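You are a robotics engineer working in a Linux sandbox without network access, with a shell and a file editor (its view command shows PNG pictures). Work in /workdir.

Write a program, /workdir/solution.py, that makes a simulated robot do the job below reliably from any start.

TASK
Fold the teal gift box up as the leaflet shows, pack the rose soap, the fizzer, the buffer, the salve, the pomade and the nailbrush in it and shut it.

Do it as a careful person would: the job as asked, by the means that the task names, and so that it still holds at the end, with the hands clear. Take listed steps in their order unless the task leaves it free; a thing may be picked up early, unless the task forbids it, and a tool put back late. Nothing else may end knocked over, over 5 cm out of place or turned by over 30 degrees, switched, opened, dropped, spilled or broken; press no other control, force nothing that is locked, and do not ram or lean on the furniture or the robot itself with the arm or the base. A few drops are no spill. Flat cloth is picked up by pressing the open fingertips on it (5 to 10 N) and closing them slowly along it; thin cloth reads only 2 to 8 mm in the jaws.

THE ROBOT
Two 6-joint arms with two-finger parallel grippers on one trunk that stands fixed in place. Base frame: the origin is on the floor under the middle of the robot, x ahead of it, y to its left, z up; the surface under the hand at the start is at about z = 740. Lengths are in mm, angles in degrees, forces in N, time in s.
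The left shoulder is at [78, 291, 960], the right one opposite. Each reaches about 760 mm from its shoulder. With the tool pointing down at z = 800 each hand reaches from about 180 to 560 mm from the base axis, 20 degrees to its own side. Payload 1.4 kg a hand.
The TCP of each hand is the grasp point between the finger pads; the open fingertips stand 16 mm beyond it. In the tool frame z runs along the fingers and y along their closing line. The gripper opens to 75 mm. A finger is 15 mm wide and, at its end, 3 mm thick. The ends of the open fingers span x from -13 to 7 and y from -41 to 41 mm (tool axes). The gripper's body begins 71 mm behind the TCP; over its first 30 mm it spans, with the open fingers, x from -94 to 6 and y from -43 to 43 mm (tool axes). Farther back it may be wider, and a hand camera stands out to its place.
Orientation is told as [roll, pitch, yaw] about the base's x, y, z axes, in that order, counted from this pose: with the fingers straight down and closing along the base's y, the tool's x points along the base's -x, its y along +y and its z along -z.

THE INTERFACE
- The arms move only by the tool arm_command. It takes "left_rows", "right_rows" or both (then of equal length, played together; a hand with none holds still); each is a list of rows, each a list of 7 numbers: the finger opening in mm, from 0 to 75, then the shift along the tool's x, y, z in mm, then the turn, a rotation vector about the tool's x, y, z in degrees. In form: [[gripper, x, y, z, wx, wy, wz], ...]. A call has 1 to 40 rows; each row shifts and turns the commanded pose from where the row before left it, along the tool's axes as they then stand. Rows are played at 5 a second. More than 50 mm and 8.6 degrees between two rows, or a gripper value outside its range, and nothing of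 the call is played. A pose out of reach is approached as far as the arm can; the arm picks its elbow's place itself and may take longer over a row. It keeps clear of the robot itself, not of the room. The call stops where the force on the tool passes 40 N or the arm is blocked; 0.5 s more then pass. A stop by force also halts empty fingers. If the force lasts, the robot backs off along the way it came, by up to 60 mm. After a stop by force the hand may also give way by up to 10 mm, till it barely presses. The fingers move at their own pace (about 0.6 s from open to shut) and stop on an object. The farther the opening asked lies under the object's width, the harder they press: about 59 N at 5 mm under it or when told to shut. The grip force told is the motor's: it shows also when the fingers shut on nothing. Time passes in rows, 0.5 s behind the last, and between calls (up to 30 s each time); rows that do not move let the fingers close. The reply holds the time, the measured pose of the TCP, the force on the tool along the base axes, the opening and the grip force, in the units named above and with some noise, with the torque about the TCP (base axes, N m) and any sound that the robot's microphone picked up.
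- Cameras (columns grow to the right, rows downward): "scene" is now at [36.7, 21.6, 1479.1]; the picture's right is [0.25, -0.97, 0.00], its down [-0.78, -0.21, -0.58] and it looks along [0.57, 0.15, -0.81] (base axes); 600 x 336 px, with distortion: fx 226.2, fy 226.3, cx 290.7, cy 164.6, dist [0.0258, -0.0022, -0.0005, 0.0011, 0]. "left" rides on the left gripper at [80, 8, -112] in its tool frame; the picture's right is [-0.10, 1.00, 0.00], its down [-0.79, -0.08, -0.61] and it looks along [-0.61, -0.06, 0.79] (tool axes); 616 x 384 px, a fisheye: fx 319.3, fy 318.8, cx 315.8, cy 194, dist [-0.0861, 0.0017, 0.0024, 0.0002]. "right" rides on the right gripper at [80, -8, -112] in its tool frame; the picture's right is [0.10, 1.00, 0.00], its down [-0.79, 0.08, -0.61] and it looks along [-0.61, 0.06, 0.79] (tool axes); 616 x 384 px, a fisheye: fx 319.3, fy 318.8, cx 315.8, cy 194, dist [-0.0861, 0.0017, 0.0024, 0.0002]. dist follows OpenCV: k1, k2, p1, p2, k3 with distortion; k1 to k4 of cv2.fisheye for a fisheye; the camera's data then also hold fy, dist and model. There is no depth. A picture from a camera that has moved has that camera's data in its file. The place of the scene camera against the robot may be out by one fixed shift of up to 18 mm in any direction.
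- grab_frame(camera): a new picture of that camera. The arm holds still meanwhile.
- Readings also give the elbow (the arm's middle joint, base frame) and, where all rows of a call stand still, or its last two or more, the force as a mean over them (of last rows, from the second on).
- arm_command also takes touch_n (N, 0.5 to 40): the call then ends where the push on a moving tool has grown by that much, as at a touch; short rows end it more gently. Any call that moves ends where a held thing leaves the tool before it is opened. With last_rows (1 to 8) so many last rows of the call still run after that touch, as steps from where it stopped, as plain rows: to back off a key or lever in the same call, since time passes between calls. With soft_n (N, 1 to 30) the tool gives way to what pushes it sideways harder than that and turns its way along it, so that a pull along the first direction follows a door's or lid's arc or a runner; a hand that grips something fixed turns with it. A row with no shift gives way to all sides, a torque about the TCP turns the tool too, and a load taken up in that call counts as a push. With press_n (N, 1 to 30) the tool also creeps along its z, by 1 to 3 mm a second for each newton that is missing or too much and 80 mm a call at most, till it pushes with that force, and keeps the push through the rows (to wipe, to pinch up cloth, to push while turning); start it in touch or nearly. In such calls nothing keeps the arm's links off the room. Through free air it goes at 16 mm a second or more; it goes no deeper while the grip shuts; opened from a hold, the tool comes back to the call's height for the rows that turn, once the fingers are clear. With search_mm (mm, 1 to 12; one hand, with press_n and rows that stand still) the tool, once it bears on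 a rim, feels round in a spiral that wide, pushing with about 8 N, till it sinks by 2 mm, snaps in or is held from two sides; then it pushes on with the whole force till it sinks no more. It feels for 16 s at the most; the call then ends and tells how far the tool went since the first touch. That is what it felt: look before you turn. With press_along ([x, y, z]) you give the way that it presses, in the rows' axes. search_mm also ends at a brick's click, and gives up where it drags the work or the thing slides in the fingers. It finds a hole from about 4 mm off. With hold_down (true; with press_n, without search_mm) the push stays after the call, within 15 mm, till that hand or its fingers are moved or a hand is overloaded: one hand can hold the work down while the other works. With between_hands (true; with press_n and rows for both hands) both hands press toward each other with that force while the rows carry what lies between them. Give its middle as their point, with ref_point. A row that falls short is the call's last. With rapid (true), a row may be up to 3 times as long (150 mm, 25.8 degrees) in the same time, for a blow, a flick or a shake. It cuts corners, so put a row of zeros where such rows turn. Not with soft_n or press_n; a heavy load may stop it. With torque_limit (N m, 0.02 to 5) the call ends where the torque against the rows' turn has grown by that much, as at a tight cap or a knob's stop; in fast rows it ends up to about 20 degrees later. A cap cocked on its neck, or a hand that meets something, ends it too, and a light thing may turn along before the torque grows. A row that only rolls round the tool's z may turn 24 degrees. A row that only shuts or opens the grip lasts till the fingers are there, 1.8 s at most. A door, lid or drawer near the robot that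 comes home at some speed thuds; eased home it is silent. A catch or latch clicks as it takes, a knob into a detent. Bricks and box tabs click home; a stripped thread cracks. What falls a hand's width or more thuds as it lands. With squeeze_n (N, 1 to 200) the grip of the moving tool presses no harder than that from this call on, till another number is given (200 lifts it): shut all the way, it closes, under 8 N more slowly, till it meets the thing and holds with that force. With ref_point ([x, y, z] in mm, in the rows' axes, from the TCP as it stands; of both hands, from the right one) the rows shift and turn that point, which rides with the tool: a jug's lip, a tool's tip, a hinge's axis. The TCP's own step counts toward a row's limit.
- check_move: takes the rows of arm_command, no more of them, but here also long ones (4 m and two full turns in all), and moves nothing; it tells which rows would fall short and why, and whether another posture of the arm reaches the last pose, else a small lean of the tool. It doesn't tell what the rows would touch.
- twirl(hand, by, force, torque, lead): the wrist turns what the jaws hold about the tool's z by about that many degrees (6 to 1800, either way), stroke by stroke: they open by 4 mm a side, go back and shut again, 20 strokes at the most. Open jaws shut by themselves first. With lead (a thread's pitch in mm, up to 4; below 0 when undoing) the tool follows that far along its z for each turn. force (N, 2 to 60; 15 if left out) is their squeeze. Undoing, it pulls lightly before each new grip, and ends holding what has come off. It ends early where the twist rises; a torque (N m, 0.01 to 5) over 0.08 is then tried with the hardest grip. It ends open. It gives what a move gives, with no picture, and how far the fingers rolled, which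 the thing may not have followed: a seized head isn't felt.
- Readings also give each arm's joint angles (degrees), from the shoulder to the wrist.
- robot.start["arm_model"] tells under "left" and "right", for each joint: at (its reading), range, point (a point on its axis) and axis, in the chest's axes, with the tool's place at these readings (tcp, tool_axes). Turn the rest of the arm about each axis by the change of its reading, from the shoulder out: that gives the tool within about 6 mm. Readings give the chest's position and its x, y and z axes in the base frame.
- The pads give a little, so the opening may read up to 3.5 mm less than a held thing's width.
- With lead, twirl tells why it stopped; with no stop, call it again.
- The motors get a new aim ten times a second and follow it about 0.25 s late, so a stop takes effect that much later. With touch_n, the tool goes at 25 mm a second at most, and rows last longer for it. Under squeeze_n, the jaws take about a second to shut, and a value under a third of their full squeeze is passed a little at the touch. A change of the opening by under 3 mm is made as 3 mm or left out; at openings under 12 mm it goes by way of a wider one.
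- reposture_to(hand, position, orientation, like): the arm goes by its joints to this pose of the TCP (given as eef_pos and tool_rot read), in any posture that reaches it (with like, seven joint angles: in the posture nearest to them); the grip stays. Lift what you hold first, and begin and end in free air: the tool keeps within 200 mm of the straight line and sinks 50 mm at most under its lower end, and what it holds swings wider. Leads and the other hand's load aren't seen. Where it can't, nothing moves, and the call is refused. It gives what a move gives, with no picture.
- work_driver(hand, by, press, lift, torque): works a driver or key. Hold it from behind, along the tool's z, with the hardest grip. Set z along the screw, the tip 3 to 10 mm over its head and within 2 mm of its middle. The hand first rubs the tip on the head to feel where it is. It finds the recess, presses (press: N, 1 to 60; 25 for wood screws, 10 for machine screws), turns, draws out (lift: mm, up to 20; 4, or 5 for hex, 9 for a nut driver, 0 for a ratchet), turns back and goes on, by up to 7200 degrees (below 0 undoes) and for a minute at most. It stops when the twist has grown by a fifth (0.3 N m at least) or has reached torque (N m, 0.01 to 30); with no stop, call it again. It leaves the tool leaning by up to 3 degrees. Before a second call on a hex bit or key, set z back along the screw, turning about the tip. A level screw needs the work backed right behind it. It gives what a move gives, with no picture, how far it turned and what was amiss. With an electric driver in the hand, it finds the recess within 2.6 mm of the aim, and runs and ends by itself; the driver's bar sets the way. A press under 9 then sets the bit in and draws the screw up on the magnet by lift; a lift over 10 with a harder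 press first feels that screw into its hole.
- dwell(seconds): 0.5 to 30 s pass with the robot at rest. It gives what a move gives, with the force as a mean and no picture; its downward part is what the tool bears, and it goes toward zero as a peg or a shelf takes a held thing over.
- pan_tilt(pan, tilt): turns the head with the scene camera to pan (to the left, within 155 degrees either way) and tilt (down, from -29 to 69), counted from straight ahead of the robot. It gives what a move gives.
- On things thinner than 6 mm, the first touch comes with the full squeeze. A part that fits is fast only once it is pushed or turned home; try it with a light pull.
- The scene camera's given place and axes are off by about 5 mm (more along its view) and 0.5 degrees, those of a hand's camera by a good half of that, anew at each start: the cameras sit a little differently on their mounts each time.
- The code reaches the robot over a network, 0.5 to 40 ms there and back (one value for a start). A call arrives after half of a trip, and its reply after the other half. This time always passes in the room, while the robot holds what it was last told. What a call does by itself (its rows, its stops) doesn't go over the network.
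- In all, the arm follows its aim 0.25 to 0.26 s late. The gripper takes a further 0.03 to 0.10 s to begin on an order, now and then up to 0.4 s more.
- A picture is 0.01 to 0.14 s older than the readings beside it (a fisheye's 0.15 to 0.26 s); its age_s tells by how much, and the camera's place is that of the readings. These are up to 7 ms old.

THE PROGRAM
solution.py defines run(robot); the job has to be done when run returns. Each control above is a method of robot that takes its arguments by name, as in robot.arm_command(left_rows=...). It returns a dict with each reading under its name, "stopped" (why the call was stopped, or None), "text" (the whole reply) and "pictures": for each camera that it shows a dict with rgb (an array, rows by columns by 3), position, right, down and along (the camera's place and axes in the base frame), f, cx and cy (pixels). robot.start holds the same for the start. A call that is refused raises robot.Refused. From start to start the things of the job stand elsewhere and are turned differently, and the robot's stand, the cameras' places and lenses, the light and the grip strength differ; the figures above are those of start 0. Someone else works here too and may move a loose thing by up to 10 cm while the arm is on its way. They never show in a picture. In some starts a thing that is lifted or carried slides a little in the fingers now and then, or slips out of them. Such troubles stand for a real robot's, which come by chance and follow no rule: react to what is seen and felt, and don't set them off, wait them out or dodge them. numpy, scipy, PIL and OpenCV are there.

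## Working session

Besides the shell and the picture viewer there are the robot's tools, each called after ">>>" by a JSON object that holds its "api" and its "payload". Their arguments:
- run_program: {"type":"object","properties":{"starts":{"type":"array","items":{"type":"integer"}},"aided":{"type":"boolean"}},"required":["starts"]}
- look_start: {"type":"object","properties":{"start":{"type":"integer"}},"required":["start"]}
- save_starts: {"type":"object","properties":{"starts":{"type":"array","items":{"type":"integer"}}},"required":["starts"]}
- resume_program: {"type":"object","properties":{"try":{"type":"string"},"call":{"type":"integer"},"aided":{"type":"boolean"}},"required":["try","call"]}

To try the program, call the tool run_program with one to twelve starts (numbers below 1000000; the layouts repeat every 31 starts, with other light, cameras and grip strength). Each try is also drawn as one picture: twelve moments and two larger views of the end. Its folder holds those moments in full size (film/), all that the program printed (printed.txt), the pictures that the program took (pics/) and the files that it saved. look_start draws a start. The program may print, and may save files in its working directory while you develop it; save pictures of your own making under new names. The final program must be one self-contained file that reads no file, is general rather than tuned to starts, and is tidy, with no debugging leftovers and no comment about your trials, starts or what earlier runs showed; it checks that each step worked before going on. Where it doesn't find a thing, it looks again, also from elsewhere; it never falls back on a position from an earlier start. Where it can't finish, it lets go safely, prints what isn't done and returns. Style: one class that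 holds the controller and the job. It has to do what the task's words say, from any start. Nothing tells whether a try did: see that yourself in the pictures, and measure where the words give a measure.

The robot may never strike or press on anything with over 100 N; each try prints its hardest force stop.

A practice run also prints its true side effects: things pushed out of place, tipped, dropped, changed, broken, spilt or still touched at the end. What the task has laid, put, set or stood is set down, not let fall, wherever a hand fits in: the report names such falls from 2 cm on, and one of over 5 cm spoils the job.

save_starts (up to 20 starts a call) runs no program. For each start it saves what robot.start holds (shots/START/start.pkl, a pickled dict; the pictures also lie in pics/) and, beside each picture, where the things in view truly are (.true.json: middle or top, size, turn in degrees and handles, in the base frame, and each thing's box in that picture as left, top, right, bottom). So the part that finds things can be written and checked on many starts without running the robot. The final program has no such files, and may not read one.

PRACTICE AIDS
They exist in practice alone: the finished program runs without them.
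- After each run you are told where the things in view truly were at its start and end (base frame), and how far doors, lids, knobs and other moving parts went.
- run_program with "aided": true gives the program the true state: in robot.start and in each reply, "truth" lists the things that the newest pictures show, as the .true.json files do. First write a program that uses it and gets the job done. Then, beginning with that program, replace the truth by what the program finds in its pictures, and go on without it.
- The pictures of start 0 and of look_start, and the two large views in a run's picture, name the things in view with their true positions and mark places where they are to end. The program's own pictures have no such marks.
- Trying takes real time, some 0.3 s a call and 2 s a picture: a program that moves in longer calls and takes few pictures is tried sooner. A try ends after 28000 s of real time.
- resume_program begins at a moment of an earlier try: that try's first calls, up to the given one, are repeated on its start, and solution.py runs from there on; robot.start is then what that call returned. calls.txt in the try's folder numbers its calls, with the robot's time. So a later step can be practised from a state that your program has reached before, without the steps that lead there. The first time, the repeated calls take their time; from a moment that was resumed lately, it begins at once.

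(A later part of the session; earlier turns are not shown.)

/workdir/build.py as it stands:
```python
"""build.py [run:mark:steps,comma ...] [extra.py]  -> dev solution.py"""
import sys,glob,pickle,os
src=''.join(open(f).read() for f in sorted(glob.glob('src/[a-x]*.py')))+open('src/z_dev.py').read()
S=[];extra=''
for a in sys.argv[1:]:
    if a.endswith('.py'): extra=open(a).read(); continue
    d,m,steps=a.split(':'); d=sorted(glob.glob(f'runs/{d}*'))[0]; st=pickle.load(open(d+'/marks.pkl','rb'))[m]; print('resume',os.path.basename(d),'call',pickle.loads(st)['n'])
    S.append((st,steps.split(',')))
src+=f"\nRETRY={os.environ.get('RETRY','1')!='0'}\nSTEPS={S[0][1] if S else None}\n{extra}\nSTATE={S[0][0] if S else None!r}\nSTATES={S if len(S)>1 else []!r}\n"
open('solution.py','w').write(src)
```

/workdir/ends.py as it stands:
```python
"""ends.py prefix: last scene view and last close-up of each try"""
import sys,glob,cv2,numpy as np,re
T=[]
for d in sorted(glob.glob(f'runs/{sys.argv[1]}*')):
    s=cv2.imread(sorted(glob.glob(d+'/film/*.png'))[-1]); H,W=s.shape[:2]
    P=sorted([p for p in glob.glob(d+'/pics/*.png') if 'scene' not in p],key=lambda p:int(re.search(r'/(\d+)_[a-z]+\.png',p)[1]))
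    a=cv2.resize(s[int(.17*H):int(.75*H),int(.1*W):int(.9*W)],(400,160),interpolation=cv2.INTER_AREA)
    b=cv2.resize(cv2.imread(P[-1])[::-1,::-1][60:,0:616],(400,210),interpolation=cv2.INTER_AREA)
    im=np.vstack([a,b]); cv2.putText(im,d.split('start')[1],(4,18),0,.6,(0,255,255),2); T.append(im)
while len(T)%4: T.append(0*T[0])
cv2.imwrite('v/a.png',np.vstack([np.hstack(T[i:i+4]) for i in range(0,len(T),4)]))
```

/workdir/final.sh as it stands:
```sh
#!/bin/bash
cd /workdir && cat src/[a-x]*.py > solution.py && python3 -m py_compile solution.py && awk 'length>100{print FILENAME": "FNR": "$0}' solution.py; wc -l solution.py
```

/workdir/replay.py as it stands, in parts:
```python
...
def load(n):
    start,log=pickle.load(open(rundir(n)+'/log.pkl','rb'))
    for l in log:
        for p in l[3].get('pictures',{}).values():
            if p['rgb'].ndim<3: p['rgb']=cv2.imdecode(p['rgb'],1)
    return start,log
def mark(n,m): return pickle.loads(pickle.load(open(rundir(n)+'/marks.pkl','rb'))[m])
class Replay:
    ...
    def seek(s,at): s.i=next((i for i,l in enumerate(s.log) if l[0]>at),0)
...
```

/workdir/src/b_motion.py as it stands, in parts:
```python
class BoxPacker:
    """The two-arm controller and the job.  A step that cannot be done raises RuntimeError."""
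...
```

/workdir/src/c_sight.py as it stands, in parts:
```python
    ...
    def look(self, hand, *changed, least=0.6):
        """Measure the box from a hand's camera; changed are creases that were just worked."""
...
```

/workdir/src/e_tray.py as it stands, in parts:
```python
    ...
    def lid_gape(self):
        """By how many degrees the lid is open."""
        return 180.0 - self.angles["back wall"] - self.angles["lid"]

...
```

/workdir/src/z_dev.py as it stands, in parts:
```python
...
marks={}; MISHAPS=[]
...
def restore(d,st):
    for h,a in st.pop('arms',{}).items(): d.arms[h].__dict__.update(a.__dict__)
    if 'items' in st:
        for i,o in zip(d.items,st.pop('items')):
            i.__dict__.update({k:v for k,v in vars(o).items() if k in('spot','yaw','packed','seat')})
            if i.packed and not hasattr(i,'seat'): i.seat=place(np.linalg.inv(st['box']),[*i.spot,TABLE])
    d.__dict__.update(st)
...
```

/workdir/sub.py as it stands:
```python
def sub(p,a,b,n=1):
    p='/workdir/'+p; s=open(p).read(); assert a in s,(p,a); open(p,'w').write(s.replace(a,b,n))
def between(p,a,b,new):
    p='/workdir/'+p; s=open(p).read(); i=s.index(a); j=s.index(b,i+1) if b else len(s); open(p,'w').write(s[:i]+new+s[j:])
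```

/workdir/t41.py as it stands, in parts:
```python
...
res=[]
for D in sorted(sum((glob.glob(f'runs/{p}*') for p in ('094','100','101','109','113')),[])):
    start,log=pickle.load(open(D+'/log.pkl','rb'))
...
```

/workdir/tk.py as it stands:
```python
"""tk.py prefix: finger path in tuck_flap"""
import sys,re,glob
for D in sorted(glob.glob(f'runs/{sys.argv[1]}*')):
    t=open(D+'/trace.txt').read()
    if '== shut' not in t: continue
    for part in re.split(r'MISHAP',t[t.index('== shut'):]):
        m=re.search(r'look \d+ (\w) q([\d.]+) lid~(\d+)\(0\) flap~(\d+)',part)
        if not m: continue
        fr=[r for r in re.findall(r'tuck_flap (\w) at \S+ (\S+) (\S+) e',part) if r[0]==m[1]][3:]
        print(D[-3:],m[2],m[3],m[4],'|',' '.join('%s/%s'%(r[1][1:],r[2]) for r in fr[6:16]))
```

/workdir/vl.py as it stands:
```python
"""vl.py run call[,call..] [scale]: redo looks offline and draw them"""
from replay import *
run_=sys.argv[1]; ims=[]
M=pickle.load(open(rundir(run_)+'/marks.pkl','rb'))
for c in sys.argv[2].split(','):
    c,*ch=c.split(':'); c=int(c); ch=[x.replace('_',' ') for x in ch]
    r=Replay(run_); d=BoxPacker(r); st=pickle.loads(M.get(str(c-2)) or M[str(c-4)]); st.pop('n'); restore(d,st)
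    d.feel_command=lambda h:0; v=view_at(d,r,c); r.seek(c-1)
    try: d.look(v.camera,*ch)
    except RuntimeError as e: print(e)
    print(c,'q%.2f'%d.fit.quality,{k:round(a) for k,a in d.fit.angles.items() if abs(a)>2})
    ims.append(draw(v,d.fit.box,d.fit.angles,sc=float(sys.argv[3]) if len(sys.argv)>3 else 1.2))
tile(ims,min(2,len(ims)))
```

```bash
cd /workdir && python3 ends.py 122 && python3 tk.py 122; for s in 446 461 487 545; do echo "#### $s"; grep -B5 MISHAP runs/122_start$s/trace.txt | cut -c1-230; done; sed -n '/== shut/,$p' runs/122_start446/trace.txt | grep -v release | cut -c1-170
```

```text
420 0.88 65 54 | 69/88 66/91 66/92 69/62
432 0.86 64 52 | 70/90 69/93 68/93 67/93 70/60
439 0.92 65 51 | 67/93 65/94 69/61
446 0.75 61 67 | 
446 0.88 68 58 | 64/92 69/62
461 0.80 64 52 | 68/93 66/93 66/91 69/60
479 0.89 65 56 | 69/89 69/90 68/91 67/92 69/63
487 0.89 65 59 | 68/90 67/90 67/91 69/63
498 0.75 105 64 | 69/92 68/92 67/93 69/60
505 0.89 64 52 | 69/92 68/92 67/93 69/63
524 0.93 64 52 | 69/89 68/92 66/93 69/61
545 0.88 64 53 | 68/91 67/91 69/63
547 0.85 64 54 | 67/92 66/93 69/62
#### 446
[2 g50 f14 e-1 -3 0 ][15 g50 f9 e-2 -4 -0 ][30 g44 f16 e-5 -4 -0 ][45 g44 f14 e-6 -4 2 ][54 g43 f11 e-5 -2 2 ] look 437 r q0.99 near wall~33(0) 
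L[2 g21 f3 e1 -2 -0 ][15 g21 f2 e-1 -3 -0 ][30 g20 f0 e-1 -4 0 ][45 g20 f0 e-0 -4 1 ][54 g22 f0 e0 -4 2 ] look 452 r q1.00 near wall~60(0) 
[-1 g60 f1 e0 -2 1 ][3 g52 f0 e-4 -2 0 ][8 g51 f0 e-4 -2 0 ][14 g51 f0 e-5 -3 0 ][21 g48 f0 e-4 -3 -1 ][28 g48 f0 e-6 -4 1 ][35 g44 f0 e-5 -4 -0 ][42 g31 f0 e-3 -3 -2 ]L  !! 464 stops so far: 1, the hardest at 40 N | stopped in ro
[42 g22 f1 e0 0 0 ]Could not near_wall: stopped in row 4 (right hand): the force on the tool passed its limit at 40 N (the readings are from after the stop); the commanded pose is now the measured one

 MISHAP 464 stopped in row 4 (right hand): the force on the tool passed its limit at 40 N (the reading [('fold', 1340), ('pinch', 1281), ('bend_over', 1316), ('heed', 758)]
--
 . 1226 bring_lid_over r at 2 -81 53 e 2 -2 1 F -1 1 -2 g0/0 f26 
 . 1227 bring_lid_over r at -45 -127 127 e -0 -2 -3 F -0 -0 -0 g75/75 f0 
 look 1229 r q0.75 lid~61(0) flap~67(0) 
Could not shut: the lid does not come over

 MISHAP 1229 the lid does not come over [('shut', 1735), ('bring_lid_over', 1670)]
#### 461
== clear_table 89 items 92 edge215 ros@512,-362/124 fiz@353,-297/80 sal@499,-484/0 pom@688,74/0 buf@261,154/120 nai@406,312/40
 [95 l 0.32 buf@289,191/116] [98 l 0.66 buf@277,217/120] [101 l 0.67 buf@276,217/120] z-1 p-4 g24/24 f12 z+4 [121 l 0.67 buf@528,328/92]
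 items 125 edge215 ros@512,-362/124 fiz@353,-297/80 sal@499,-484/0 pom@688,74/0 buf@526,328/92 nai@406,312/40
 [128 l 0.80 nai@409,313/40] z-0L p8 g0/28 f20Could not clear_table: the nailbrush is not held

 MISHAP 141 the nailbrush is not held [('fetch', 1917), ('take', 2206), ('take', 1879), ('check_hold', 1883)]
#### 487
 . 1056 grip r at 134 -313 16 e 0 2 3 F 0 0 1 g34/0 f11 
 . 1058 take r at 130 -314 69 e -1 1 -3 F 0 0 3 g34/0 f11 
 p8 g34/34 f11L . 1060 go_above r at 0 -31 74 e 0 1 2 F -0 0 -3 g0/0 f15 
Could not pack: the rose soap is not held

 MISHAP 1060 the rose soap is not held [('pack', 2040), ('pack_item', 2024), ('check_hold', 1883)]
#### 545
== clear_table 90 items 93 edge332 ros@577,-476/116 fiz@418,-470/60 sal@627,-403/0 pom@632,249/0 buf@450,200/4 nai@645,69/128
 [96 l 0.73 buf@450,198/8] z-1 p8 g24/24 f12 z-0 [115 l 0.71 buf@521,381/0]
 items 119 edge332 ros@577,-476/116 fiz@418,-470/60 sal@627,-403/0 pom@632,249/0 buf@522,383/176 nai@645,69/132
 [122 r 0.71 ros@577,-473/120] z-0 p26 g0/34 f11Could not clear_table: the rose soap is not held

 MISHAP 133 the rose soap is not held [('fetch', 1917), ('take', 2206), ('take', 1877), ('check_hold', 1883)]
== shut 1183 . 1184 take_tray r at 2 -78 91 e 2 0 -2 F -0 -0 -0 g33/32 f0 
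 look 1186 r q0.99 
 . 1187 take_tray r at 0 -78 31 e 0 0 -3 F -0 -0 -2 g33/32 f0 
 . 1188 take_tray r at -0 -78 31 e -0 -0 -2 F -0 0 3 g33/32 f0 
 . 1189 grip r at -0 -78 31 e -0 0 -2 F -0 0 3 g9/0 f26 
 . 1190 take_tray r at 1 -76 31 e 1 2 -2 F 0 -1 -0 g9/0 f28 
 look 1192 r q1.00 
 . 1193 leave_tray r at -0 -78 31 e 1 1 -2 F 0 -1 2 g9/0 f27 
 . 1194 grip r at -0 -79 31 e 1 -0 -2 F 0 -0 1 g30/30 f0 
 . 1195 leave_tray r at -0 -81 87 e 1 -2 -3 F 0 -0 5 g30/30 f0 
 . 1197 square_rim r at 1 -79 76 e 1 -1 -4 F -1 -0 -2 g0/0 f26 
 look 1199 r q0.95 
 . 1200 square_rim r at -1 -77 56 e -1 0 -4 F -0 0 -1 g0/0 f25 
 . 1201 square_rim r at -0 -79 57 e -0 -1 -3 F -0 -0 4 g0/0 f25 
 . 1202 square_rim r at 0 -78 59 e 0 -0 -1 F -0 -0 4 g0/0 f25 
 . 1203 square_rim r at 2 -76 54 e 3 2 4 F -0 1 -11 g0/0 f25 
 . 1204 square_rim r at 2 -75 53 e 2 2 3 F -0 1 -20 g0/0 f25 
 . 1205 square_rim r at 0 -75 52 e 1 2 2 F -0 0 -26 g0/0 f25 
 . 1206 square_rim r at -3 -76 47 e -3 1 -3 F -0 0 -30 g0/0 f26 
 . 1207 square_rim r at -3 -75 47 e -3 2 -3 F -0 -0 -32 g0/0 f26 
 . 1208 square_rim r at 0 -77 80 e 1 0 -1 F -0 -1 3 g0/0 f26 
 . 1209 bring_lid_over r at 0 -85 83 e 0 -2 -4 F -0 0 0 g0/0 f26 
 look 1211 r q0.95 
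 . 1212 bring_lid_over r at 0 -80 57 e 0 -1 -3 F -0 2 -1 g0/0 f25 
 . 1213 bring_lid_over r at -2 -80 58 e -2 -1 -2 F -0 2 -1 g0/0 f26 
 . 1214 bring_lid_over r at -3 -78 58 e -3 1 -2 F 0 1 -0 g0/0 f25 
 . 1215 bring_lid_over r at -1 -80 61 e -1 -1 1 F -0 -1 1 g0/0 f25 
 . 1216 bring_lid_over r at 2 -81 52 e 2 -2 1 F 0 1 -6 g0/0 f25 
 . 1217 bring_lid_over r at 1 -79 53 e 1 -0 1 F -0 3 -20 g0/0 f25 
 . 1218 bring_lid_over l at -4 305 116 e -4 -2 -1 F -0 -0 0 g7/0 f0 
 . 1219 bring_lid_over l at -1 253 91 e -1 -2 -1 F 0 -0 0 g0/0 f0 
 . 1220 bring_lid_over l at -2 190 147 e -2 -2 -2 F -0 1 -0 g0/0 f0 
 . 1221 bring_lid_over l at -2 126 176 e -2 -3 -0 F -0 -0 -0 g0/0 f0 
 . 1222 bring_lid_over l at -2 50 173 e -2 -1 0 F -0 -1 -1 g0/0 f0 
 . 1223 bring_lid_over l at -1 16 153 e -1 -1 0 F -1 -1 -2 g0/0 f0 
 . 1224 bring_lid_over l at -1 -9 130 e -1 -5 2 F -0 -0 -2 g0/0 f0 
 . 1225 bring_lid_over l at -2 -22 100 e -1 -4 1 F -0 0 -2 g0/0 f0 
 . 1226 bring_lid_over r at 2 -81 53 e 2 -2 1 F -1 1 -2 g0/0 f26 
 . 1227 bring_lid_over r at -45 -127 127 e -0 -2 -3 F -0 -0 -0 g75/75 f0 
 look 1229 r q0.75 lid~61(0) flap~67(0) 
Could not shut: the lid does not come over

 MISHAP 1229 the lid does not come over [('shut', 1735), ('bring_lid_over', 1670)]
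 F400,-79/0 . 1238 square_rim r at -0 -79 78 e -0 -0 -2 F -0 0 -3 g0/0 f0 
 look 1240 r q0.96 
 . 1241 square_rim r at 0 -79 58 e 0 -2 -2 F -0 1 -3 g0/0 f0 
 . 1242 square_rim r at -1 -78 59 e -1 -1 -1 F -0 -0 2 g0/0 f0 
 . 1243 square_rim r at 1 -77 61 e 1 1 1 F -0 -0 2 g0/0 f0 
 . 1244 square_rim r at 2 -77 59 e 2 1 -1 F -0 0 -0 g0/0 f0 
 . 1245 square_rim r at -2 -77 52 e -2 0 2 F -0 1 -10 g0/0 f0 
 . 1246 square_rim r at -2 -76 52 e -2 1 2 F -0 1 -20 g0/0 f0 
 . 1247 square_rim r at -3 -76 52 e -3 2 2 F -0 0 -27 g0/0 f0 
 . 1248 square_rim r at -6 -77 48 e -6 1 -2 F -0 0 -30 g0/0 f0 
 . 1249 square_rim r at -7 -77 47 e -7 1 -3 F -0 -0 -33 g0/0 f0 
 . 1250 square_rim r at -0 -77 79 e 0 0 -2 F -0 -1 3 g0/0 f0 
 . 1251 bring_lid_over r at -0 -85 83 e -0 -2 -4 F -0 0 0 g0/0 f0 
 look 1253 r q0.95 
 . 1254 bring_lid_over r at -0 -81 56 e -0 -2 -4 F 0 3 -2 g0/0 f0 
 . 1255 bring_lid_over r at -3 -79 56 e -3 0 -4 F -0 2 -2 g0/0 f0 
 . 1256 bring_lid_over r at -1 -79 59 e -0 -0 -1 F -0 1 -1 g0/0 f0 
 . 1257 bring_lid_over r at 1 -80 51 e 1 -1 -1 F -0 3 -8 g0/0 f0 
 . 1258 bring_lid_over r at 0 -79 51 e 0 -0 -1 F -0 5 -22 g0/0 f0 
 . 1259 bring_lid_over l at -1 165 102 e -1 -1 -2 F -0 -0 1 g0/0 f0 
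 . 1260 bring_lid_over l at -3 131 62 e -3 -2 -0 F 0 -0 -0 g0/0 f0 
 . 1261 bring_lid_over l at -2 112 56 e -2 -0 -0 F 0 -1 -1 g0/0 f0 
 . 1262 bring_lid_over l at -2 92 57 e -1 -4 -1 F -0 -1 -1 g0/0 f0 
 . 1263 bring_lid_over l at -2 76 59 e -2 -2 -1 F -0 -2 -2 g0/0 f0 
 . 1264 bring_lid_over l at -2 74 60 e -2 4 -7 F -1 -2 -0 g0/0 f0 
 . 1265 bring_lid_over l at -2 45 81 e -2 0 -4 F 0 -1 -1 g0/0 f0 
 . 1266 bring_lid_over l at -3 -11 90 e -2 2 -7 F -0 -1 -1 g0/0 f0 
 . 1267 bring_lid_over r at 2 -80 52 e 2 -1 -0 F -1 3 -3 g0/0 f0 
 . 1268 bring_lid_over r at -44 -127 127 e 1 -2 -3 F -0 0 -1 g75/75 f0 
 look 1270 r q0.88 lid~68(0) flap~58(0) 
 . 1271 grip r at -44 -127 126 e 1 -3 -3 F -0 0 -1 g32/32 f0 
 . 1272 tuck_flap r at -1 -81 112 e -1 -3 -3 F -1 -0 -1 g28/28 f0 
 . 1273 tuck_flap r at 1 -78 115 e 1 0 0 F -1 0 -1 g28/28 f0 
 . 1274 tuck_flap r at -1 -75 98 e -1 2 -3 F -0 1 -4 g28/28 f0 
 . 1275 tuck_flap l at 0 -14 121 e 1 -0 -4 F -0 1 2 g0/0 f0 
 . 1276 tuck_flap l at 1 84 42 e 2 -2 0 F 0 -1 -0 g0/0 f0 
 . 1277 tuck_flap l at 2 83 42 e 2 -3 0 F 0 -1 -0 g0/0 f0 
 . 1277 tuck_flap r at -1 -74 93 e -1 -0 -2 F -0 2 -2 g32/31 f1 
 . 1278 tuck_flap l at 2 83 42 e 2 -3 0 F 0 -2 0 g0/0 f0 
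 . 1278 tuck_flap r at -1 -74 89 e -1 -4 -3 F -0 2 -2 g32/31 f0 
 . 1279 tuck_flap l at 2 83 42 e 2 -3 0 F 0 -2 0 g0/0 f0 
 . 1279 tuck_flap r at -1 -72 88 e -1 -4 -4 F -0 3 -2 g32/30 f0 
 . 1280 tuck_flap l at 2 83 42 e 2 -3 -0 F 0 -3 0 g0/0 f0 
 . 1280 tuck_flap r at -1 -69 88 e -1 -5 -5 F -0 4 -2 g28/29 f1 
 . 1281 tuck_flap l at 1 83 42 e 2 -4 0 F 0 -4 0 g0/0 f0 
 . 1281 tuck_flap r at -2 -68 89 e -2 -4 -5 F -0 3 -1 g28/29 f1 
 . 1282 tuck_flap r at -1 -70 68 e -1 -1 4 F 0 5 -5 g29/29 f3 
 . 1283 tuck_flap l at 1 83 42 e 2 -3 -0 F 0 -4 0 g0/0 f0 
 . 1283 tuck_flap r at -1 -64 92 e -1 0 -4 F -1 3 -1 g28/29 f2 
 . 1284 tuck_flap r at -1 -69 62 e -1 1 -3 F -0 4 -1 g28/29 f1 
 . 1285 press_lid l at 2 83 42 e 3 -3 0 F 0 -0 -0 g0/0 f0 
 . 1285 press_lid r at 1 -54 50 e 1 -2 -1 F -0 -0 -4 g50/50 f0 
 . 1286 press_lid r at 2 -56 107 e 2 -4 -4 F -0 -1 2 g50/50 f0 
 . 1287 tuck_flap l at 1 123 75 e 1 -2 -0 F 0 2 1 g0/0 f0 
 . 1289 shut r at 2 -56 108 e 2 -4 -2 F -0 -0 1 g50/50 f0 
 look 1292 r q0.97 lid~98(0) 
== end 1293
mishaps [(464, 'heed: force at 40 N (the readi'), (1229, 'bring_lid_over: the lid does not come ov')]
last {}
```

View /workdir/v/a.png

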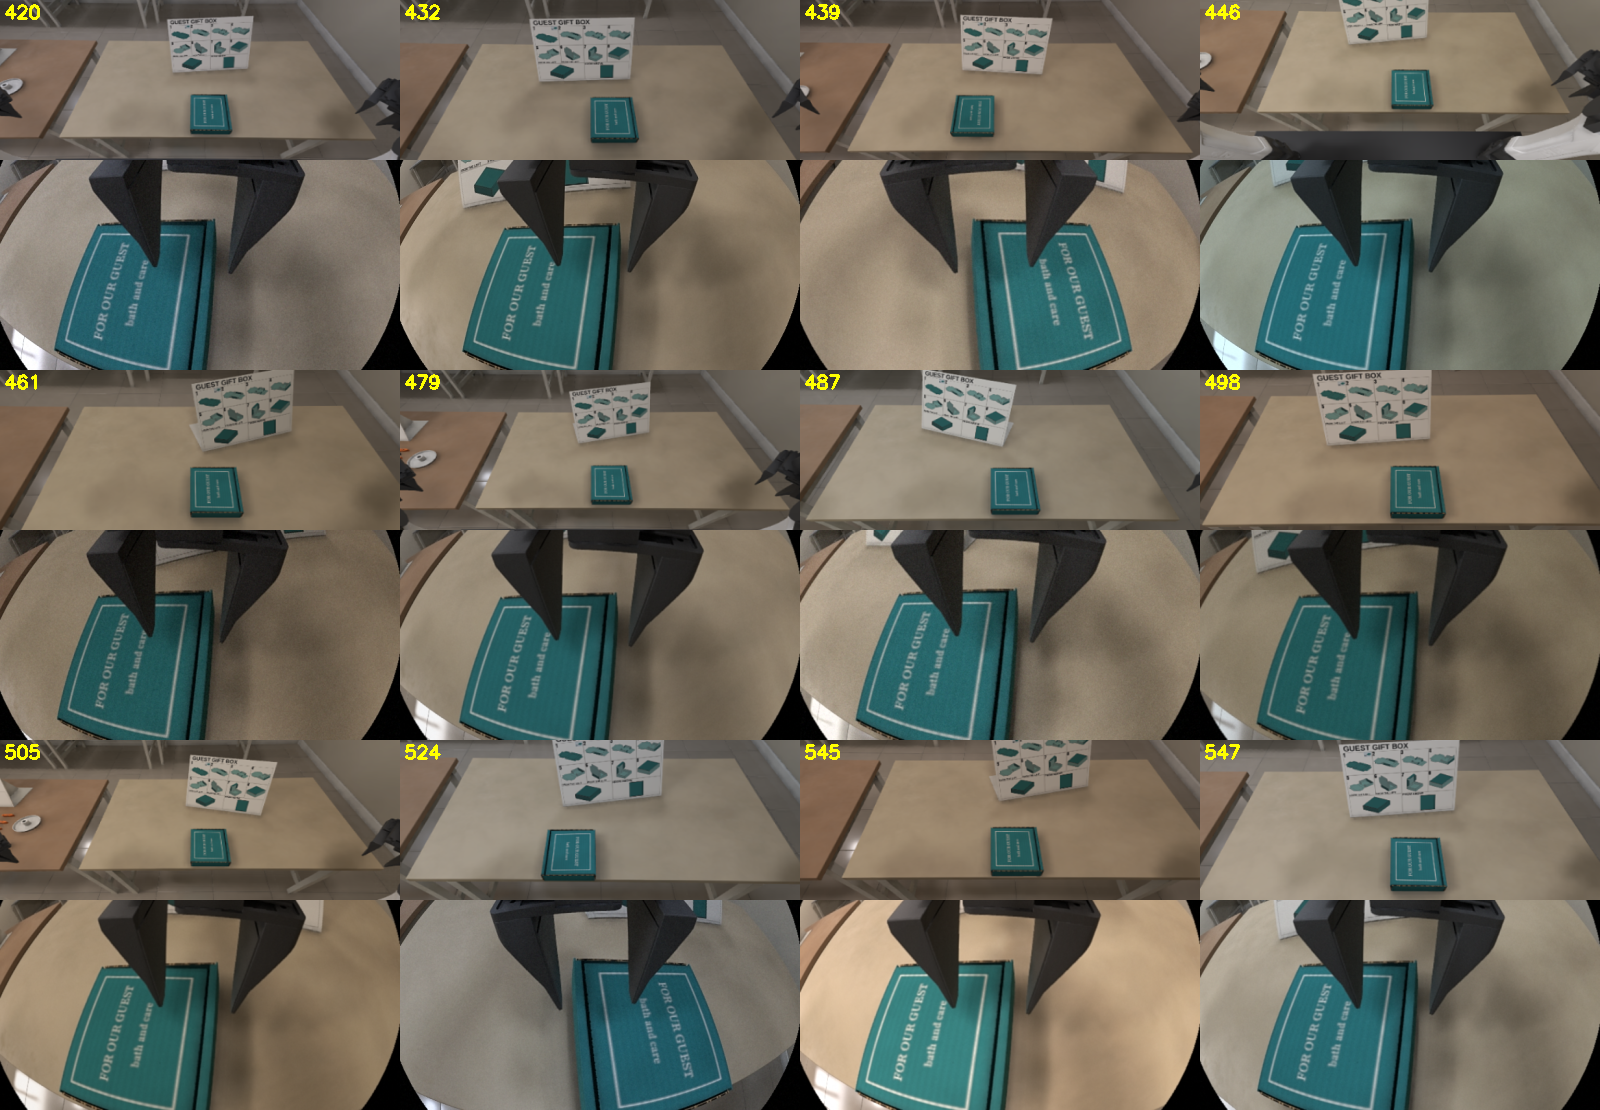

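```bash
cd /workdir && sed -n '/def square_rim/,$p' src/e_tray.py; grep -A1 "bring_lid_over r at -4" runs/122_start498/trace.txt | tail -1; python3 vl.py 122_start446 1229:lid:flap,1270:lid:flap; cp v/a.png v/b.png; c=$(grep -A1 "bring_lid_over r at -4" runs/122_start498/trace.txt | tail -1 | awk '{print $2}'); python3 vl.py 122_start498 $c:lid:flap,$c; python3 -c "
import cv2,numpy as np
cv2.imwrite('v/a.png',np.vstack([cv2.imread('v/b.png'),cv2.imread('v/a.png')]))"
```

```text
    def square_rim(self):
        """Press the rim flat: the tabs hold it with some play, which handling the tray uses up."""
        hand = self.front_hand
        slant = -EZ, turn(-40 * EZ) @ -EX
        self.hover(hand, [0, -78, 80], *slant, opening=0.0)
        self.look(hand)
        self.reach(hand, [0, -77.5, 60], *slant, step=6.0)
        self.settle(hand)
        self.add_reach(hand, [0, -77.5, 50], *slant, step=1.5)
        self.move(hand, push=-5 * EZ, step=1.5)
        for force in (15, 22, 27, 30):
            self.move(hand, push=-force * EZ, step=3.0)
            if abs(self.in_box(hand)[1] + 77.5) > 4:
                break
        self.lift(hand, 80)

    def take_tray(self, station, height):
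        """Take the tray by its front wall and slide it to a station."""
        hand, arm, goal = self.front_hand, self.arms[self.front_hand], self.station(station)
        self.hover(hand, *self.rolled(-78, 85, 0), opening=32.0)
        self.look(hand)
        self.reach(hand, *self.rolled(-78, height, 0), step=8.0)
        self.settle(hand, 2.0)
        self.grip(hand, 0.0, 25.0)
        arm.box, self.box = goal @ np.linalg.inv(self.box) @ arm.box, goal
        self.reach(hand, *self.rolled(-78, height, 0), push=-2 * EZ, step=6.0)
        self.look(hand)

    def leave_tray(self):
        self.move(self.front_hand, push=0 * EZ)
        self.grip(self.front_hand, 30.0)
        self.lift(self.front_hand, 90)

    def slide_tray(self, station):
        if abs((self.box - self.station(station)) * [200, 200, 0, 1]).max() > 10:
            self.park(self.lid_hand)
            self.take_tray(station, 33)
            self.leave_tray()
        self.park(self.front_hand)

    def fold_lid_edges(self):
        """Fold the wings and the flap; a second round mends what the first has disturbed."""
        for name, rest, limit in LID_EDGES * 2:
            if self.angles[name] < rest - 7:
                self.slide_tray(name)
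                self.fold(self.lid_hand, name, rest, limit)

    def tuck_back_ears(self):
        """Push the back ears right in: while they stick out they jam the back wall."""
        hand = self.lid_hand
        self.move(self.front_hand, push=-15 * EZ)
        for name, way in (("far back ear", 1), ("near back ear", -1)):
            slant = np.array([0.25 + 0.25 * way, -0.3, -1]), -EX
            self.hover(hand, [48 * way, 118, 80], *slant, opening=0.0)
            self.look(hand, name)
            if self.angles[name] < 86:
                self.add_reach(hand, [48 * way, 118, 28], *slant, step=8.0)
                self.add_reach(hand, [48 * way, 80, 28], *slant, step=6.0)
                self.add_reach(hand, [58 * way, 48, 28], *slant, step=6.0)
                self.reach(hand, [85 * way, 30, 28], *slant, push=3 * way * EX, step=4.0)
                self.add_reach(hand, [55 * way, 50, 28], *slant, push=0 * EX, step=8.0)
                self.lift(hand, 85)
                self.look(hand, name)
            if self.angles[name] < 84:
                raise RuntimeError(f"the {name} does not stay in")
        self.move(self.front_hand, push=0 * EZ)

    def raise_back_wall(self):
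        """Tilt the tray to get a finger under the lid, and push the back wall up with it."""
        holder, hand = self.front_hand, self.lid_hand
        self.worked.add("back wall")
        if self.angles["back wall"] > 20:
            return
        self.park(hand)
        self.take_tray("lid", 18)
        self.tuck_back_ears()
        self.hover(hand, *self.rolled(325, 75, -60), opening=0.0)
        self.look(hand)
        self.reach(holder, *self.rolled(-85, 19, 22), step=5.0)
        self.add_reach(hand, *self.rolled(310, 33, -60), step=10.0)
        self.reach(hand, *self.rolled(240, 33, -60), step=10.0)
        self.add_reach(hand, *self.rolled(236, 72, -60), step=5.0)
        self.reach(holder, *self.rolled(-78, 18, 0), step=5.0)
        self.move(holder, push=-12 * EZ)
        for back, lid, distance, roll, force in (
            (35, 12, 120, -60, 1),
            (48, 13, 100, -65, 1),
            (60, 8, 50, -65, 2),
            (70, 3, 10, -62, 3),
            (90, 0, 10, -58, 4),
        ):
            pose = self.rolled(*self.outside("lid", distance, 3, back_wall=back, lid=lid), roll)
            self.reach(hand, *pose, push=turn(back * EX) @ EZ * force, step=6.0)
        for back, distance, clear in ((50, 20, 3), (34, 60, 3), (26, 135, 10), (26, 195, 20)):
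            pose = self.rolled(*self.outside("lid", distance, clear, back_wall=back, lid=0), -68)
            self.add_reach(hand, *pose, push=0 * EZ, step=8.0)
        self.play()
        self.leave_tray()
        self.angles.update({"back wall": 34.0, "lid": 0.0})
        self.look(holder, "back wall")
        if self.angles["back wall"] <= 20:
            raise RuntimeError("the back wall does not stay up")

    def bring_lid_over(self):
        """Push the lid most of the way over, with the other hand on the rim to steady the box.

        The back wall has to be up before the wings come down; so a lid that has a set from an
        earlier fold is pushed near its crease at first.
        """
        front, hand = self.front_hand, self.lid_hand
        self.hover(front, *self.rolled(-85, 85, 50, -6), opening=0.0)
        self.look(front)
        self.reach(front, *self.rolled(-79, 60, 50, -6), step=8.0)
        self.settle(front, 2.0)
        self.reach(front, *self.rolled(-79, 52, 50, -6), push=-5 * EZ, step=1.5)
        self.reach(front, *self.rolled(-79, 52, 50, -6), push=2 * EY - 18 * EZ, step=4.0)
        if self.angles["lid"] < 20:
            distances, start = (135, 132, 126, 120, 115, 110), self.outside("lid", 195, 20)
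        else:
            distances, start = (15, 10, 10, 20, 50, 105), self.outside("lid", 70, 45)
        self.hover(hand, *self.rolled(*start, -68), opening=0.0)
        self.reach(hand, *self.rolled(*self.outside("lid", distances[0] + 10, 15), -68))
        for distance, back, lid, roll, force in zip(
            distances,
            np.maximum([54, 72, 90, 91, 91, 91], self.angles["back wall"]),
            np.maximum([0, 5, 15, 32, 48, 64], self.angles["lid"]),
            (-68, -64, -58, -48, -40, -35),
            (0, 1, 1, 1, 1.5, 2),
        ):
            y, z = self.outside("lid", distance, 1, back_wall=back, lid=lid)
            push = turn((back + lid) * EX) @ EZ * force * 170 / (distance + 50)
            self.reach(hand, *self.rolled(y, z, roll), push=push, step=5.0)
            if np.linalg.norm(self.in_box(hand)[1:] - [y, z]) > 14:
                raise RuntimeError("the lid catches on something")
        self.move(front, push=0 * EZ)
        self.add_reach(front, *self.rolled(-85, 62, 55), step=4.0)
        self.add_reach(front, *self.rolled(-120, 75, 55), step=8.0)
        self.add_reach(front, *self.rolled(-125, 125, 35))
        self.reach(front, *self.rolled(-125, 130, 35, x=-45.0), opening=75.0)
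        self.angles.update({"back wall": 90.0, "lid": 64.0})
        self.look(front, "lid", "flap", least=0.45)
        if not 17 < self.lid_gape() < 34 or self.angles["flap"] < 30:
            raise RuntimeError("the lid does not come over")

    def add_fork(self, lid, flap, slope, force, above=0.0):
        """Queue a move of the front hand with one finger on the lid and the other on its flap."""
        y, z = self.outside("flap", 20, 1, back_wall=90, lid=lid, flap=flap)
        gap = (20 * sin(flap) - 2.5 * cos(flap) + CARD) / sin(slope)
        push = force * np.array([0, sin(lid), -cos(lid)]) - min(force, 0.5) * EZ
        pose = self.rolled(y, z + above, slope + lid - 90, -gap)
        self.add_reach(self.front_hand, *pose, opening=gap, push=push, step=4.0)

    def tuck_flap(self):
        """Bend the flap in against a finger behind the box, and lower it behind the front wall.

        The flap is left springy, because it is its pressure on that wall that keeps the lid shut.
        """
        front, back = self.front_hand, self.lid_hand
        lid, flap = 90 - self.lid_gape(), self.angles["flap"]
        self.grip(front, 32.0, 60.0)
        self.add_reach(front, *self.rolled(-120, 125, 35))
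        self.add_fork(lid, flap, 42, 0, above=18.0)
        self.play()
        self.settle(front)
        self.add_fork(67, flap, 42, 0.5)
        self.play()
        self.lift(back, 125)
        self.add_reach(back, *self.rolled(105, 80, -50))
        self.add_reach(back, *self.rolled(100, 42, -55), step=8.0)
        self.reach(back, *self.rolled(86, 42, -55), step=3.0)
        above, height = 0.0, self.outside("flap", 20, back_wall=90, lid=67, flap=100)[1]
        for force in np.minimum(np.arange(1.0, 10.0, 0.7), 7.3):
            self.add_fork(67, min(62 + 14 * force, 106), min(40 + 4 * force, 52), force, above)
            self.move(back, push=-force * self.box[:3, 1], step=0.5)
            _, y, z = self.in_box(front)
            above += 0.6 * (height - z)
            if force > 3 and np.hypot(self.in_box(back)[1] - 2.7 - y, z - 50.5) < 152 + force / 3:
                self.add_fork(78, 106, 52, force, above / 2)
                self.play()
                _, y, z = self.in_box(front)
                if z < 66 and y > -75.5:
                    break
        else:
            raise RuntimeError("the flap does not go in")
        self.add_line(back, push=0 * EY, step=1.5)
        for roll, gap in ((30, 30), (18, 31), (8, 33), (8, 50)):
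            self.add_reach(front, *self.rolled(-50, 76, roll, gap), opening=gap, push=-EZ, step=5.0)
        self.press_lid()
        self.reach(back, *self.rolled(125, 75, -50))

    def press_lid(self):
        hand = self.front_hand
        self.reach(hand, *self.rolled(-52, 51, 8, 50), push=-2 * EZ, step=3.0)
        self.insist(hand, 8.0)
        self.lift(hand, 110)
        self.angles.update({"back wall": 88.0, "lid": 92.0, "flap": 88.0})

    def lid_gape(self):
        """By how many degrees the lid is open."""
        return 180.0 - self.angles["back wall"] - self.angles["lid"]

    def shut(self):
        """Bring the lid over, tuck its flap in, and see that it stays down with the hands off."""
        self.worked |= {"back wall", "lid"}
        if self.lid_gape() > 14:
            self.slide_tray("lid")
            self.square_rim()
            self.bring_lid_over()
            self.tuck_flap()
        self.park(self.lid_hand)
        for _ in range(3):
            self.hover(self.front_hand, *self.rolled(-52, 110, 8, 50), opening=50.0)
            self.wait(3.0)
            self.look(self.front_hand, "lid")
            if self.lid_gape() < 2.5:
                return self.park(self.front_hand)
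            if self.lid_gape() > 14:
                break
            self.press_lid()
        raise RuntimeError("the lid does not stay shut")

 look 1060 r q0.75 lid~105(0) flap~64(0) 
1229 q0.74 {'front wall': 90, 'rim': 90, 'inner wall': 90, 'back wall': 89, 'lid': 88, 'flap': 54, 'near wall': 89, 'near front ear': 90, 'near back ear': 91, 'near wing': 84, 'far wall': 89, 'far front ear': 90, 'far back ear': 91, 'far wing': 92}
1270 q0.88 {'front wall': 90, 'rim': 90, 'inner wall': 90, 'back wall': 91, 'lid': 68, 'flap': 59, 'near wall': 89, 'near front ear': 90, 'near back ear': 91, 'near wing': 91, 'far wall': 89, 'far front ear': 90, 'far back ear': 92, 'far wing': 90}
1060 q0.78 {'front wall': 89, 'rim': 90, 'inner wall': 90, 'back wall': 91, 'lid': 64, 'flap': 53, 'near wall': 89, 'near front ear': 90, 'near back ear': 94, 'near wing': 92, 'far wall': 89, 'far front ear': 90, 'far back ear': 92, 'far wing': 91}
1060 q0.77 {'front wall': 89, 'rim': 90, 'inner wall': 90, 'back wall': 91, 'lid': 64, 'flap': 53, 'near wall': 89, 'near front ear': 90, 'near back ear': 94, 'near wing': 91, 'far wall': 89, 'far front ear': 90, 'far back ear': 92, 'far wing': 91}
```

View /workdir/v/a.png

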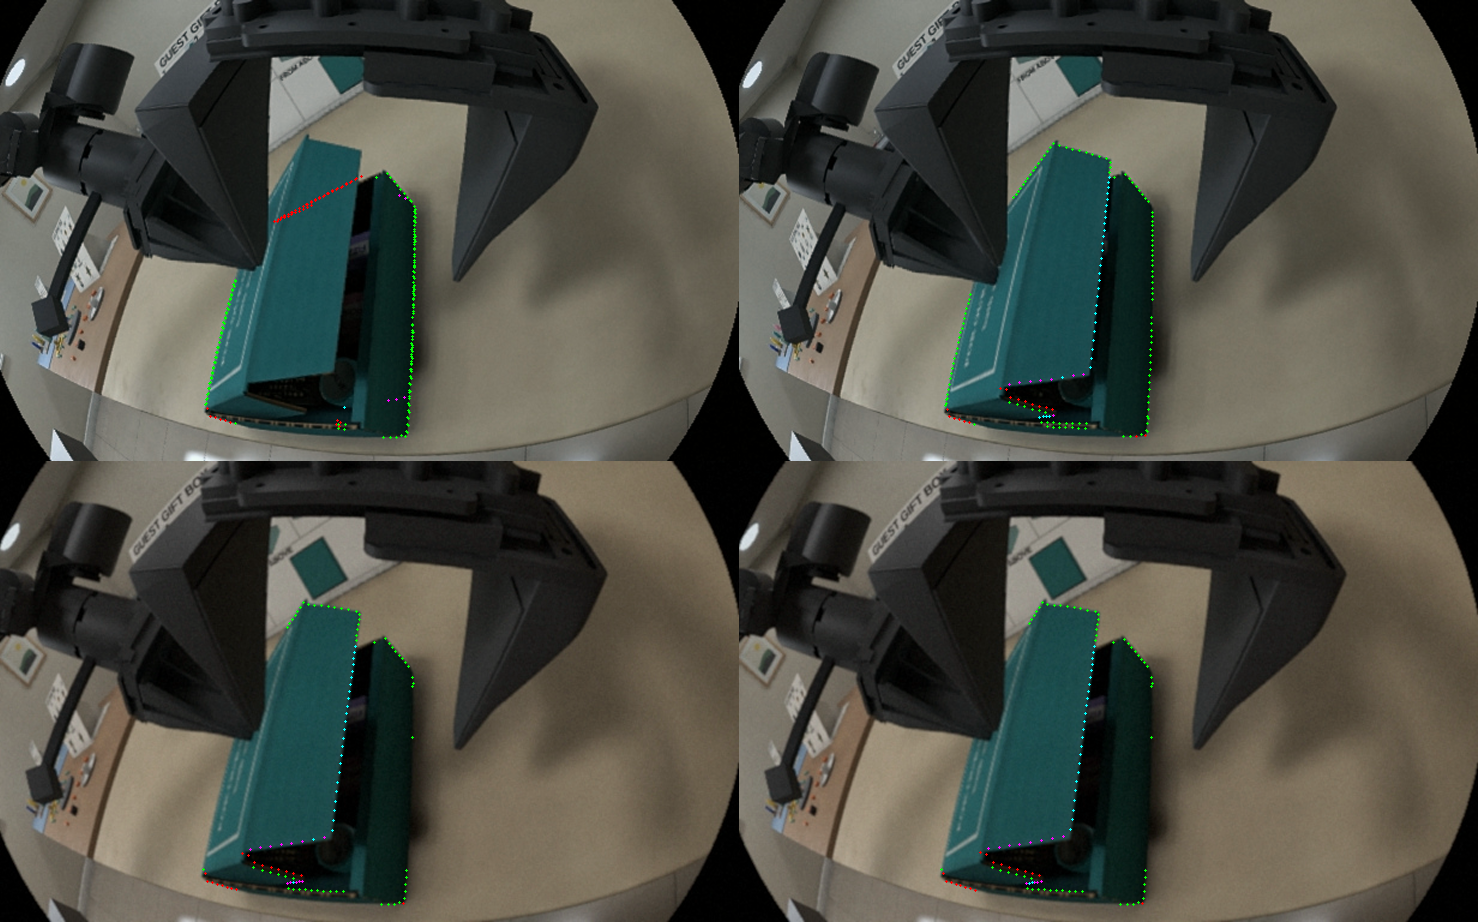

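```bash
cd /workdir && cat > t44.py <<'E'
from replay import *
for D in sorted(sum((glob.glob(f'runs/{p}*') for p in sys.argv[1:]),[])):
    run_=D[5:]; T=open(D+'/trace.txt').read(); C=re.findall(r'look (\d+) (\w) q[\d.]+ lid~\S+ flap',T)
    if not C: continue
    M=pickle.load(open(D+'/marks.pkl','rb')); r=Replay(run_)
    for c,h in C:
        c=int(c); h={'l':'left','r':'right'}[h]; res=[]
        for ch in (('lid','flap'),('flap',)):
            d=BoxPacker(r); st=pickle.loads(M.get(str(c-2)) or M[str(c-4)]); st.pop('n'); restore(d,st); d.feel_command=lambda h:0; r.seek(c-1)
            with suppress(RuntimeError): d.look(h,*ch,least=0.45)
            res.append((round(d.lid_gape()),round(d.angles['flap'])))
        print(run_[9:],*(res if abs(np.subtract(*res)).max()>1 else ['%d/%d'%res[1]]),end='; ')
E
(python3 t44.py 100 101 109 > /tmp/o1 & python3 t44.py 113 122 > /tmp/o2; wait); cat /tmp/o1 /tmp/o2
```

```text
1000 24/54; 1000 22/54; 1007 24/55; 1016 25/53; 227 24/54; 235 23/55; 251 24/60; 253 27/53; 267 26/52; 284 26/53; 285 26/53; 295 26/52; 296 25/52; 311 25/52; 312 25/51; 312 21/50; 312 21/52; 314 24/53; 317 23/53; 319 24/53; 321 24/53; 330 25/53; 331 26/53; 332 25/53; 336 26/52; 343 24/53; 346 25/55; 350 23/53; 354 25/54; 356 26/55; 359 24/56; 364 25/52; 366 (31, 64) (26, 54); 368 24/53; 369 23/54; 371 24/53; 372 25/54; 373 25/57; 375 25/52; 376 24/54; 378 24/53; 379 24/56; 380 23/58; 382 25/52; 384 25/52; 389 25/53; 393 24/53; 401 25/54; 420 24/54; 432 25/52; 439 24/51; 446 (3, 56) (25, 59); 446 22/59; 461 25/53; 479 24/56; 487 24/59; 498 25/53; 505 24/52; 524 26/52; 545 25/53; 547 26/54; 
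```

```bash
cd /workdir && PYTHONPATH=. python3 - <<'E'
from sub import sub
sub('src/e_tray.py','self.look(front, "lid", "flap", least=0.45)','self.look(front, "flap", least=0.45)')
E
python3 build.py && N=0 python3 mock.py 30 | grep -E "FAIL|calls"; rm -rf bak_122; cp -r src bak_122; ./final.sh; sed -n 1,125p solution.py; grep -nE "open\(|pickle|print\(|truth|import |^class " solution.py; python3 -m pyflakes solution.py 2>&1 | head
```

```text
calls 627 time 1217 warnings 22
2120 solution.py
"""Fold the teal mailer box, pack the six toiletries in it and shut it.

Lengths are in mm, angles in degrees, forces in N.  The box frame has its origin under
the middle of the box's floor, x away from the robot, y toward the lid and z up.
"""
import re
from contextlib import suppress
from functools import partial
from itertools import product
from types import SimpleNamespace

import cv2
import numpy as np
from scipy.optimize import least_squares
from scipy.spatial.transform import Rotation

EX, EY, EZ = np.eye(3)
TABLE = 740.0
DECK_X, DECK_Z = 180.0, 893.0  # front edge of the robot's deck
DECK_TINT = np.array([0.0, 0.0, 0.06])  # its grey is a little blue
SIDE = {"left": 1.0, "right": -1.0}
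SHOULDER = {hand: np.array([60.0, 300.0 * side, 960.0]) for hand, side in SIDE.items()}
OTHER = {"left": "right", "right": "left"}

TIP = np.array([0.0, 0.0, 16.0])  # between the fingertips, in tool axes
PAD = np.array([0.0, 0.0, 8.0])  # where the fingers hold an item
JOINT_LOW = np.array([-148.0, -88.0, 18.0, -88.0, 2.0, -118.0])
JOINT_HIGH = np.array([148.0, 118.0, 150.0, 88.0, 178.0, 118.0])
PARKED = np.array([-45.0, 5.0, 92.0, 75.0, 90.0, 0.0])
JOINT_FRICTION = np.array([0.28, 0.72, 0.55, 0.42, 0.40, 0.45])  # lag it causes
JOINT_STIFFNESS = np.array([80.0, 80.0, 80.0, 10.0, 10.0, 10.0])  # N m / rad
JOINT_GIVE = np.array([0.02, 0.02, 0.03, 0.55, 0.6, 0.6])  # degrees / N m, unseen by the motors
# Arm calibration: joint offsets, base shift, base tilt, sag, camera turn, camera shift.
CAL_MEAN = np.r_[np.zeros(9), 0.0, -1.3, 0.06, 0.05, 0.4, 0.7, np.zeros(6)]
CAL_SPREAD = np.r_[[3.5] * 6, 25, 15, 15, 0.7, 0.7, 0.05, 0.1, 0.3, 0.5, [0.4] * 3, [4.0] * 3]

# An item's slot is its place in the box, ahead and to the left of the middle.  Its look is how
# it shows against the table from afar: lightness, red less green, blue less green, and strength.
# Its match is how well it stands out at least from near by; the shiny tin mirrors the table.
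ITEM_FIELDS = "name", "length", "width", "height", "round", "slot", "look", "match"
ITEMS = [
    ("rose soap", 52, 34, 20, False, (0, -29), (0.19, 0.13, 0.21, 0.30), 0.33),
    ("fizzer", 36, 36, 20, False, (54, -35), (0.12, -0.02, 0.36, 0.32), 0.33),
    ("salve", 36, 36, 18, True, (-54, -35), (0.25, -0.05, 0.11, 0.23), 0.18),
    ("pomade", 42, 42, 19, True, (0, 33), (0.16, -0.15, 0.07, 0.30), 0.33),
    ("buffer", 56, 24, 20, False, (55, 28), (0.02, -0.19, 0.28, 0.31), 0.30),
    ("nailbrush", 60, 28, 13, False, (-55, 27), (-0.34, 0.03, -0.06, 0.17), 0.33),
]
LOOK_SPREAD = np.array([0.08, 0.025, 0.03, 0.04])
MAP = np.dstack(np.mgrid[150:900:2.5, -720:720:2.5])  # x and y of the table map's cells

# Where the box is worked on: its least x, the most at which the hands still reach, and its y.
STATIONS = {
    "far wall": (372, 382, -44),
    "near wall": (410, 470, -40),
    "ears": (375, 386, -10),
    "inner wall": (380, 446, -10),
    "front wall": (380, 432, -10),
    "far wing": (396, 396, -105),
    "near wing": (400, 470, -105),
    "flap": (398, 440, -105),
    "lid": (390, 434, -80),
    "packing": (375, 434, 0),
}

DARK = 22.0  # colours cannot be told below this brightness
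CARD = 3.0
GENTLE = 10.0  # squeeze on the items
ASIDE = 42.0  # x at which one hand works the front wall, to leave room for the other
# Ways to grip a flat panel: how much lower than the other the finger at its edge is, and squeeze.
PRIES = [(3.6, 13.0), (4.3, 13.0), (3.8, 22.0), (2.7, 13.0)]
# The lid's edges: the angle that each should rest at, and the most that it is folded by.
LID_EDGES = [("near wing", 93, 170), ("far wing", 93, 170), ("flap", 54, 108)]
LOW = 34.0  # a panel raised by less than this does not slide up a finger
ABOVE = 0.0, 75.0, 65.0, 45.0  # roll, opening, height and offset of a pinch held over its crease


def unit(v):
    v = np.asarray(v, float)
    return v / np.linalg.norm(v, axis=-1, keepdims=True)


def cos(a):
    return np.cos(np.radians(a))


def sin(a):
    return np.sin(np.radians(a))


def turn(vector):
    """Matrix of a rotation vector."""
    return cv2.Rodrigues(np.radians(np.asarray(vector, float)))[0]


def turn_vector(matrix):
    return Rotation.from_matrix(matrix).as_rotvec(degrees=True)


def tool_axes(along, camera_side):
    """Tool orientation from the way the fingers point and the side its camera is on."""
    z = unit(along)
    x = unit(camera_side - np.dot(camera_side, z) * z)
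    return np.column_stack([x, np.cross(z, x), z])


def frame(axes, origin):
    T = np.eye(4)
    T[:3, :3], T[:3, 3] = axes, origin
    return T


def place(T, points):
    return np.asarray(points, float) @ T[:3, :3].T + T[:3, 3]


def inverse_kinematics(hand, p, R):
    """Joint angles of the nominal arm for a TCP pose, None if it is too far."""
    s, x, z = SIDE[hand], R[:, 0], R[:, 2]
    wrist = p - 166.2 * z - 44.0 * x - SHOULDER[hand]
    azimuth = np.arctan2(wrist[1], wrist[0])
    out = np.array([np.cos(azimuth), np.sin(azimuth), 0.0])
    across = np.array([-out[1], out[0], 0.0])
    pitch = np.arctan2(z @ out, z[2]) % (2 * np.pi)
    r = wrist @ out - 73.9 * np.sin(pitch) - 20.0
6:import re
7:from contextlib import suppress
8:from functools import partial
9:from itertools import product
10:from types import SimpleNamespace
12:import cv2
13:import numpy as np
14:from scipy.optimize import least_squares
15:from scipy.spatial.transform import Rotation
615:class BoxPacker:
2089:                print(f"Could not {name}: {mishap}")
2114:            print("Not done:", ", ".join(name for name, _ in steps))
2116:            print("The box is folded, packed and shut.")
python3.13: No module named pyflakes
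```

```bash
cd /workdir && cp solution.py final_v1.py && md5sum solution.py
```

```text
7e9ca5fdfa8e5092c9c496a239ac7e6e  solution.py
```

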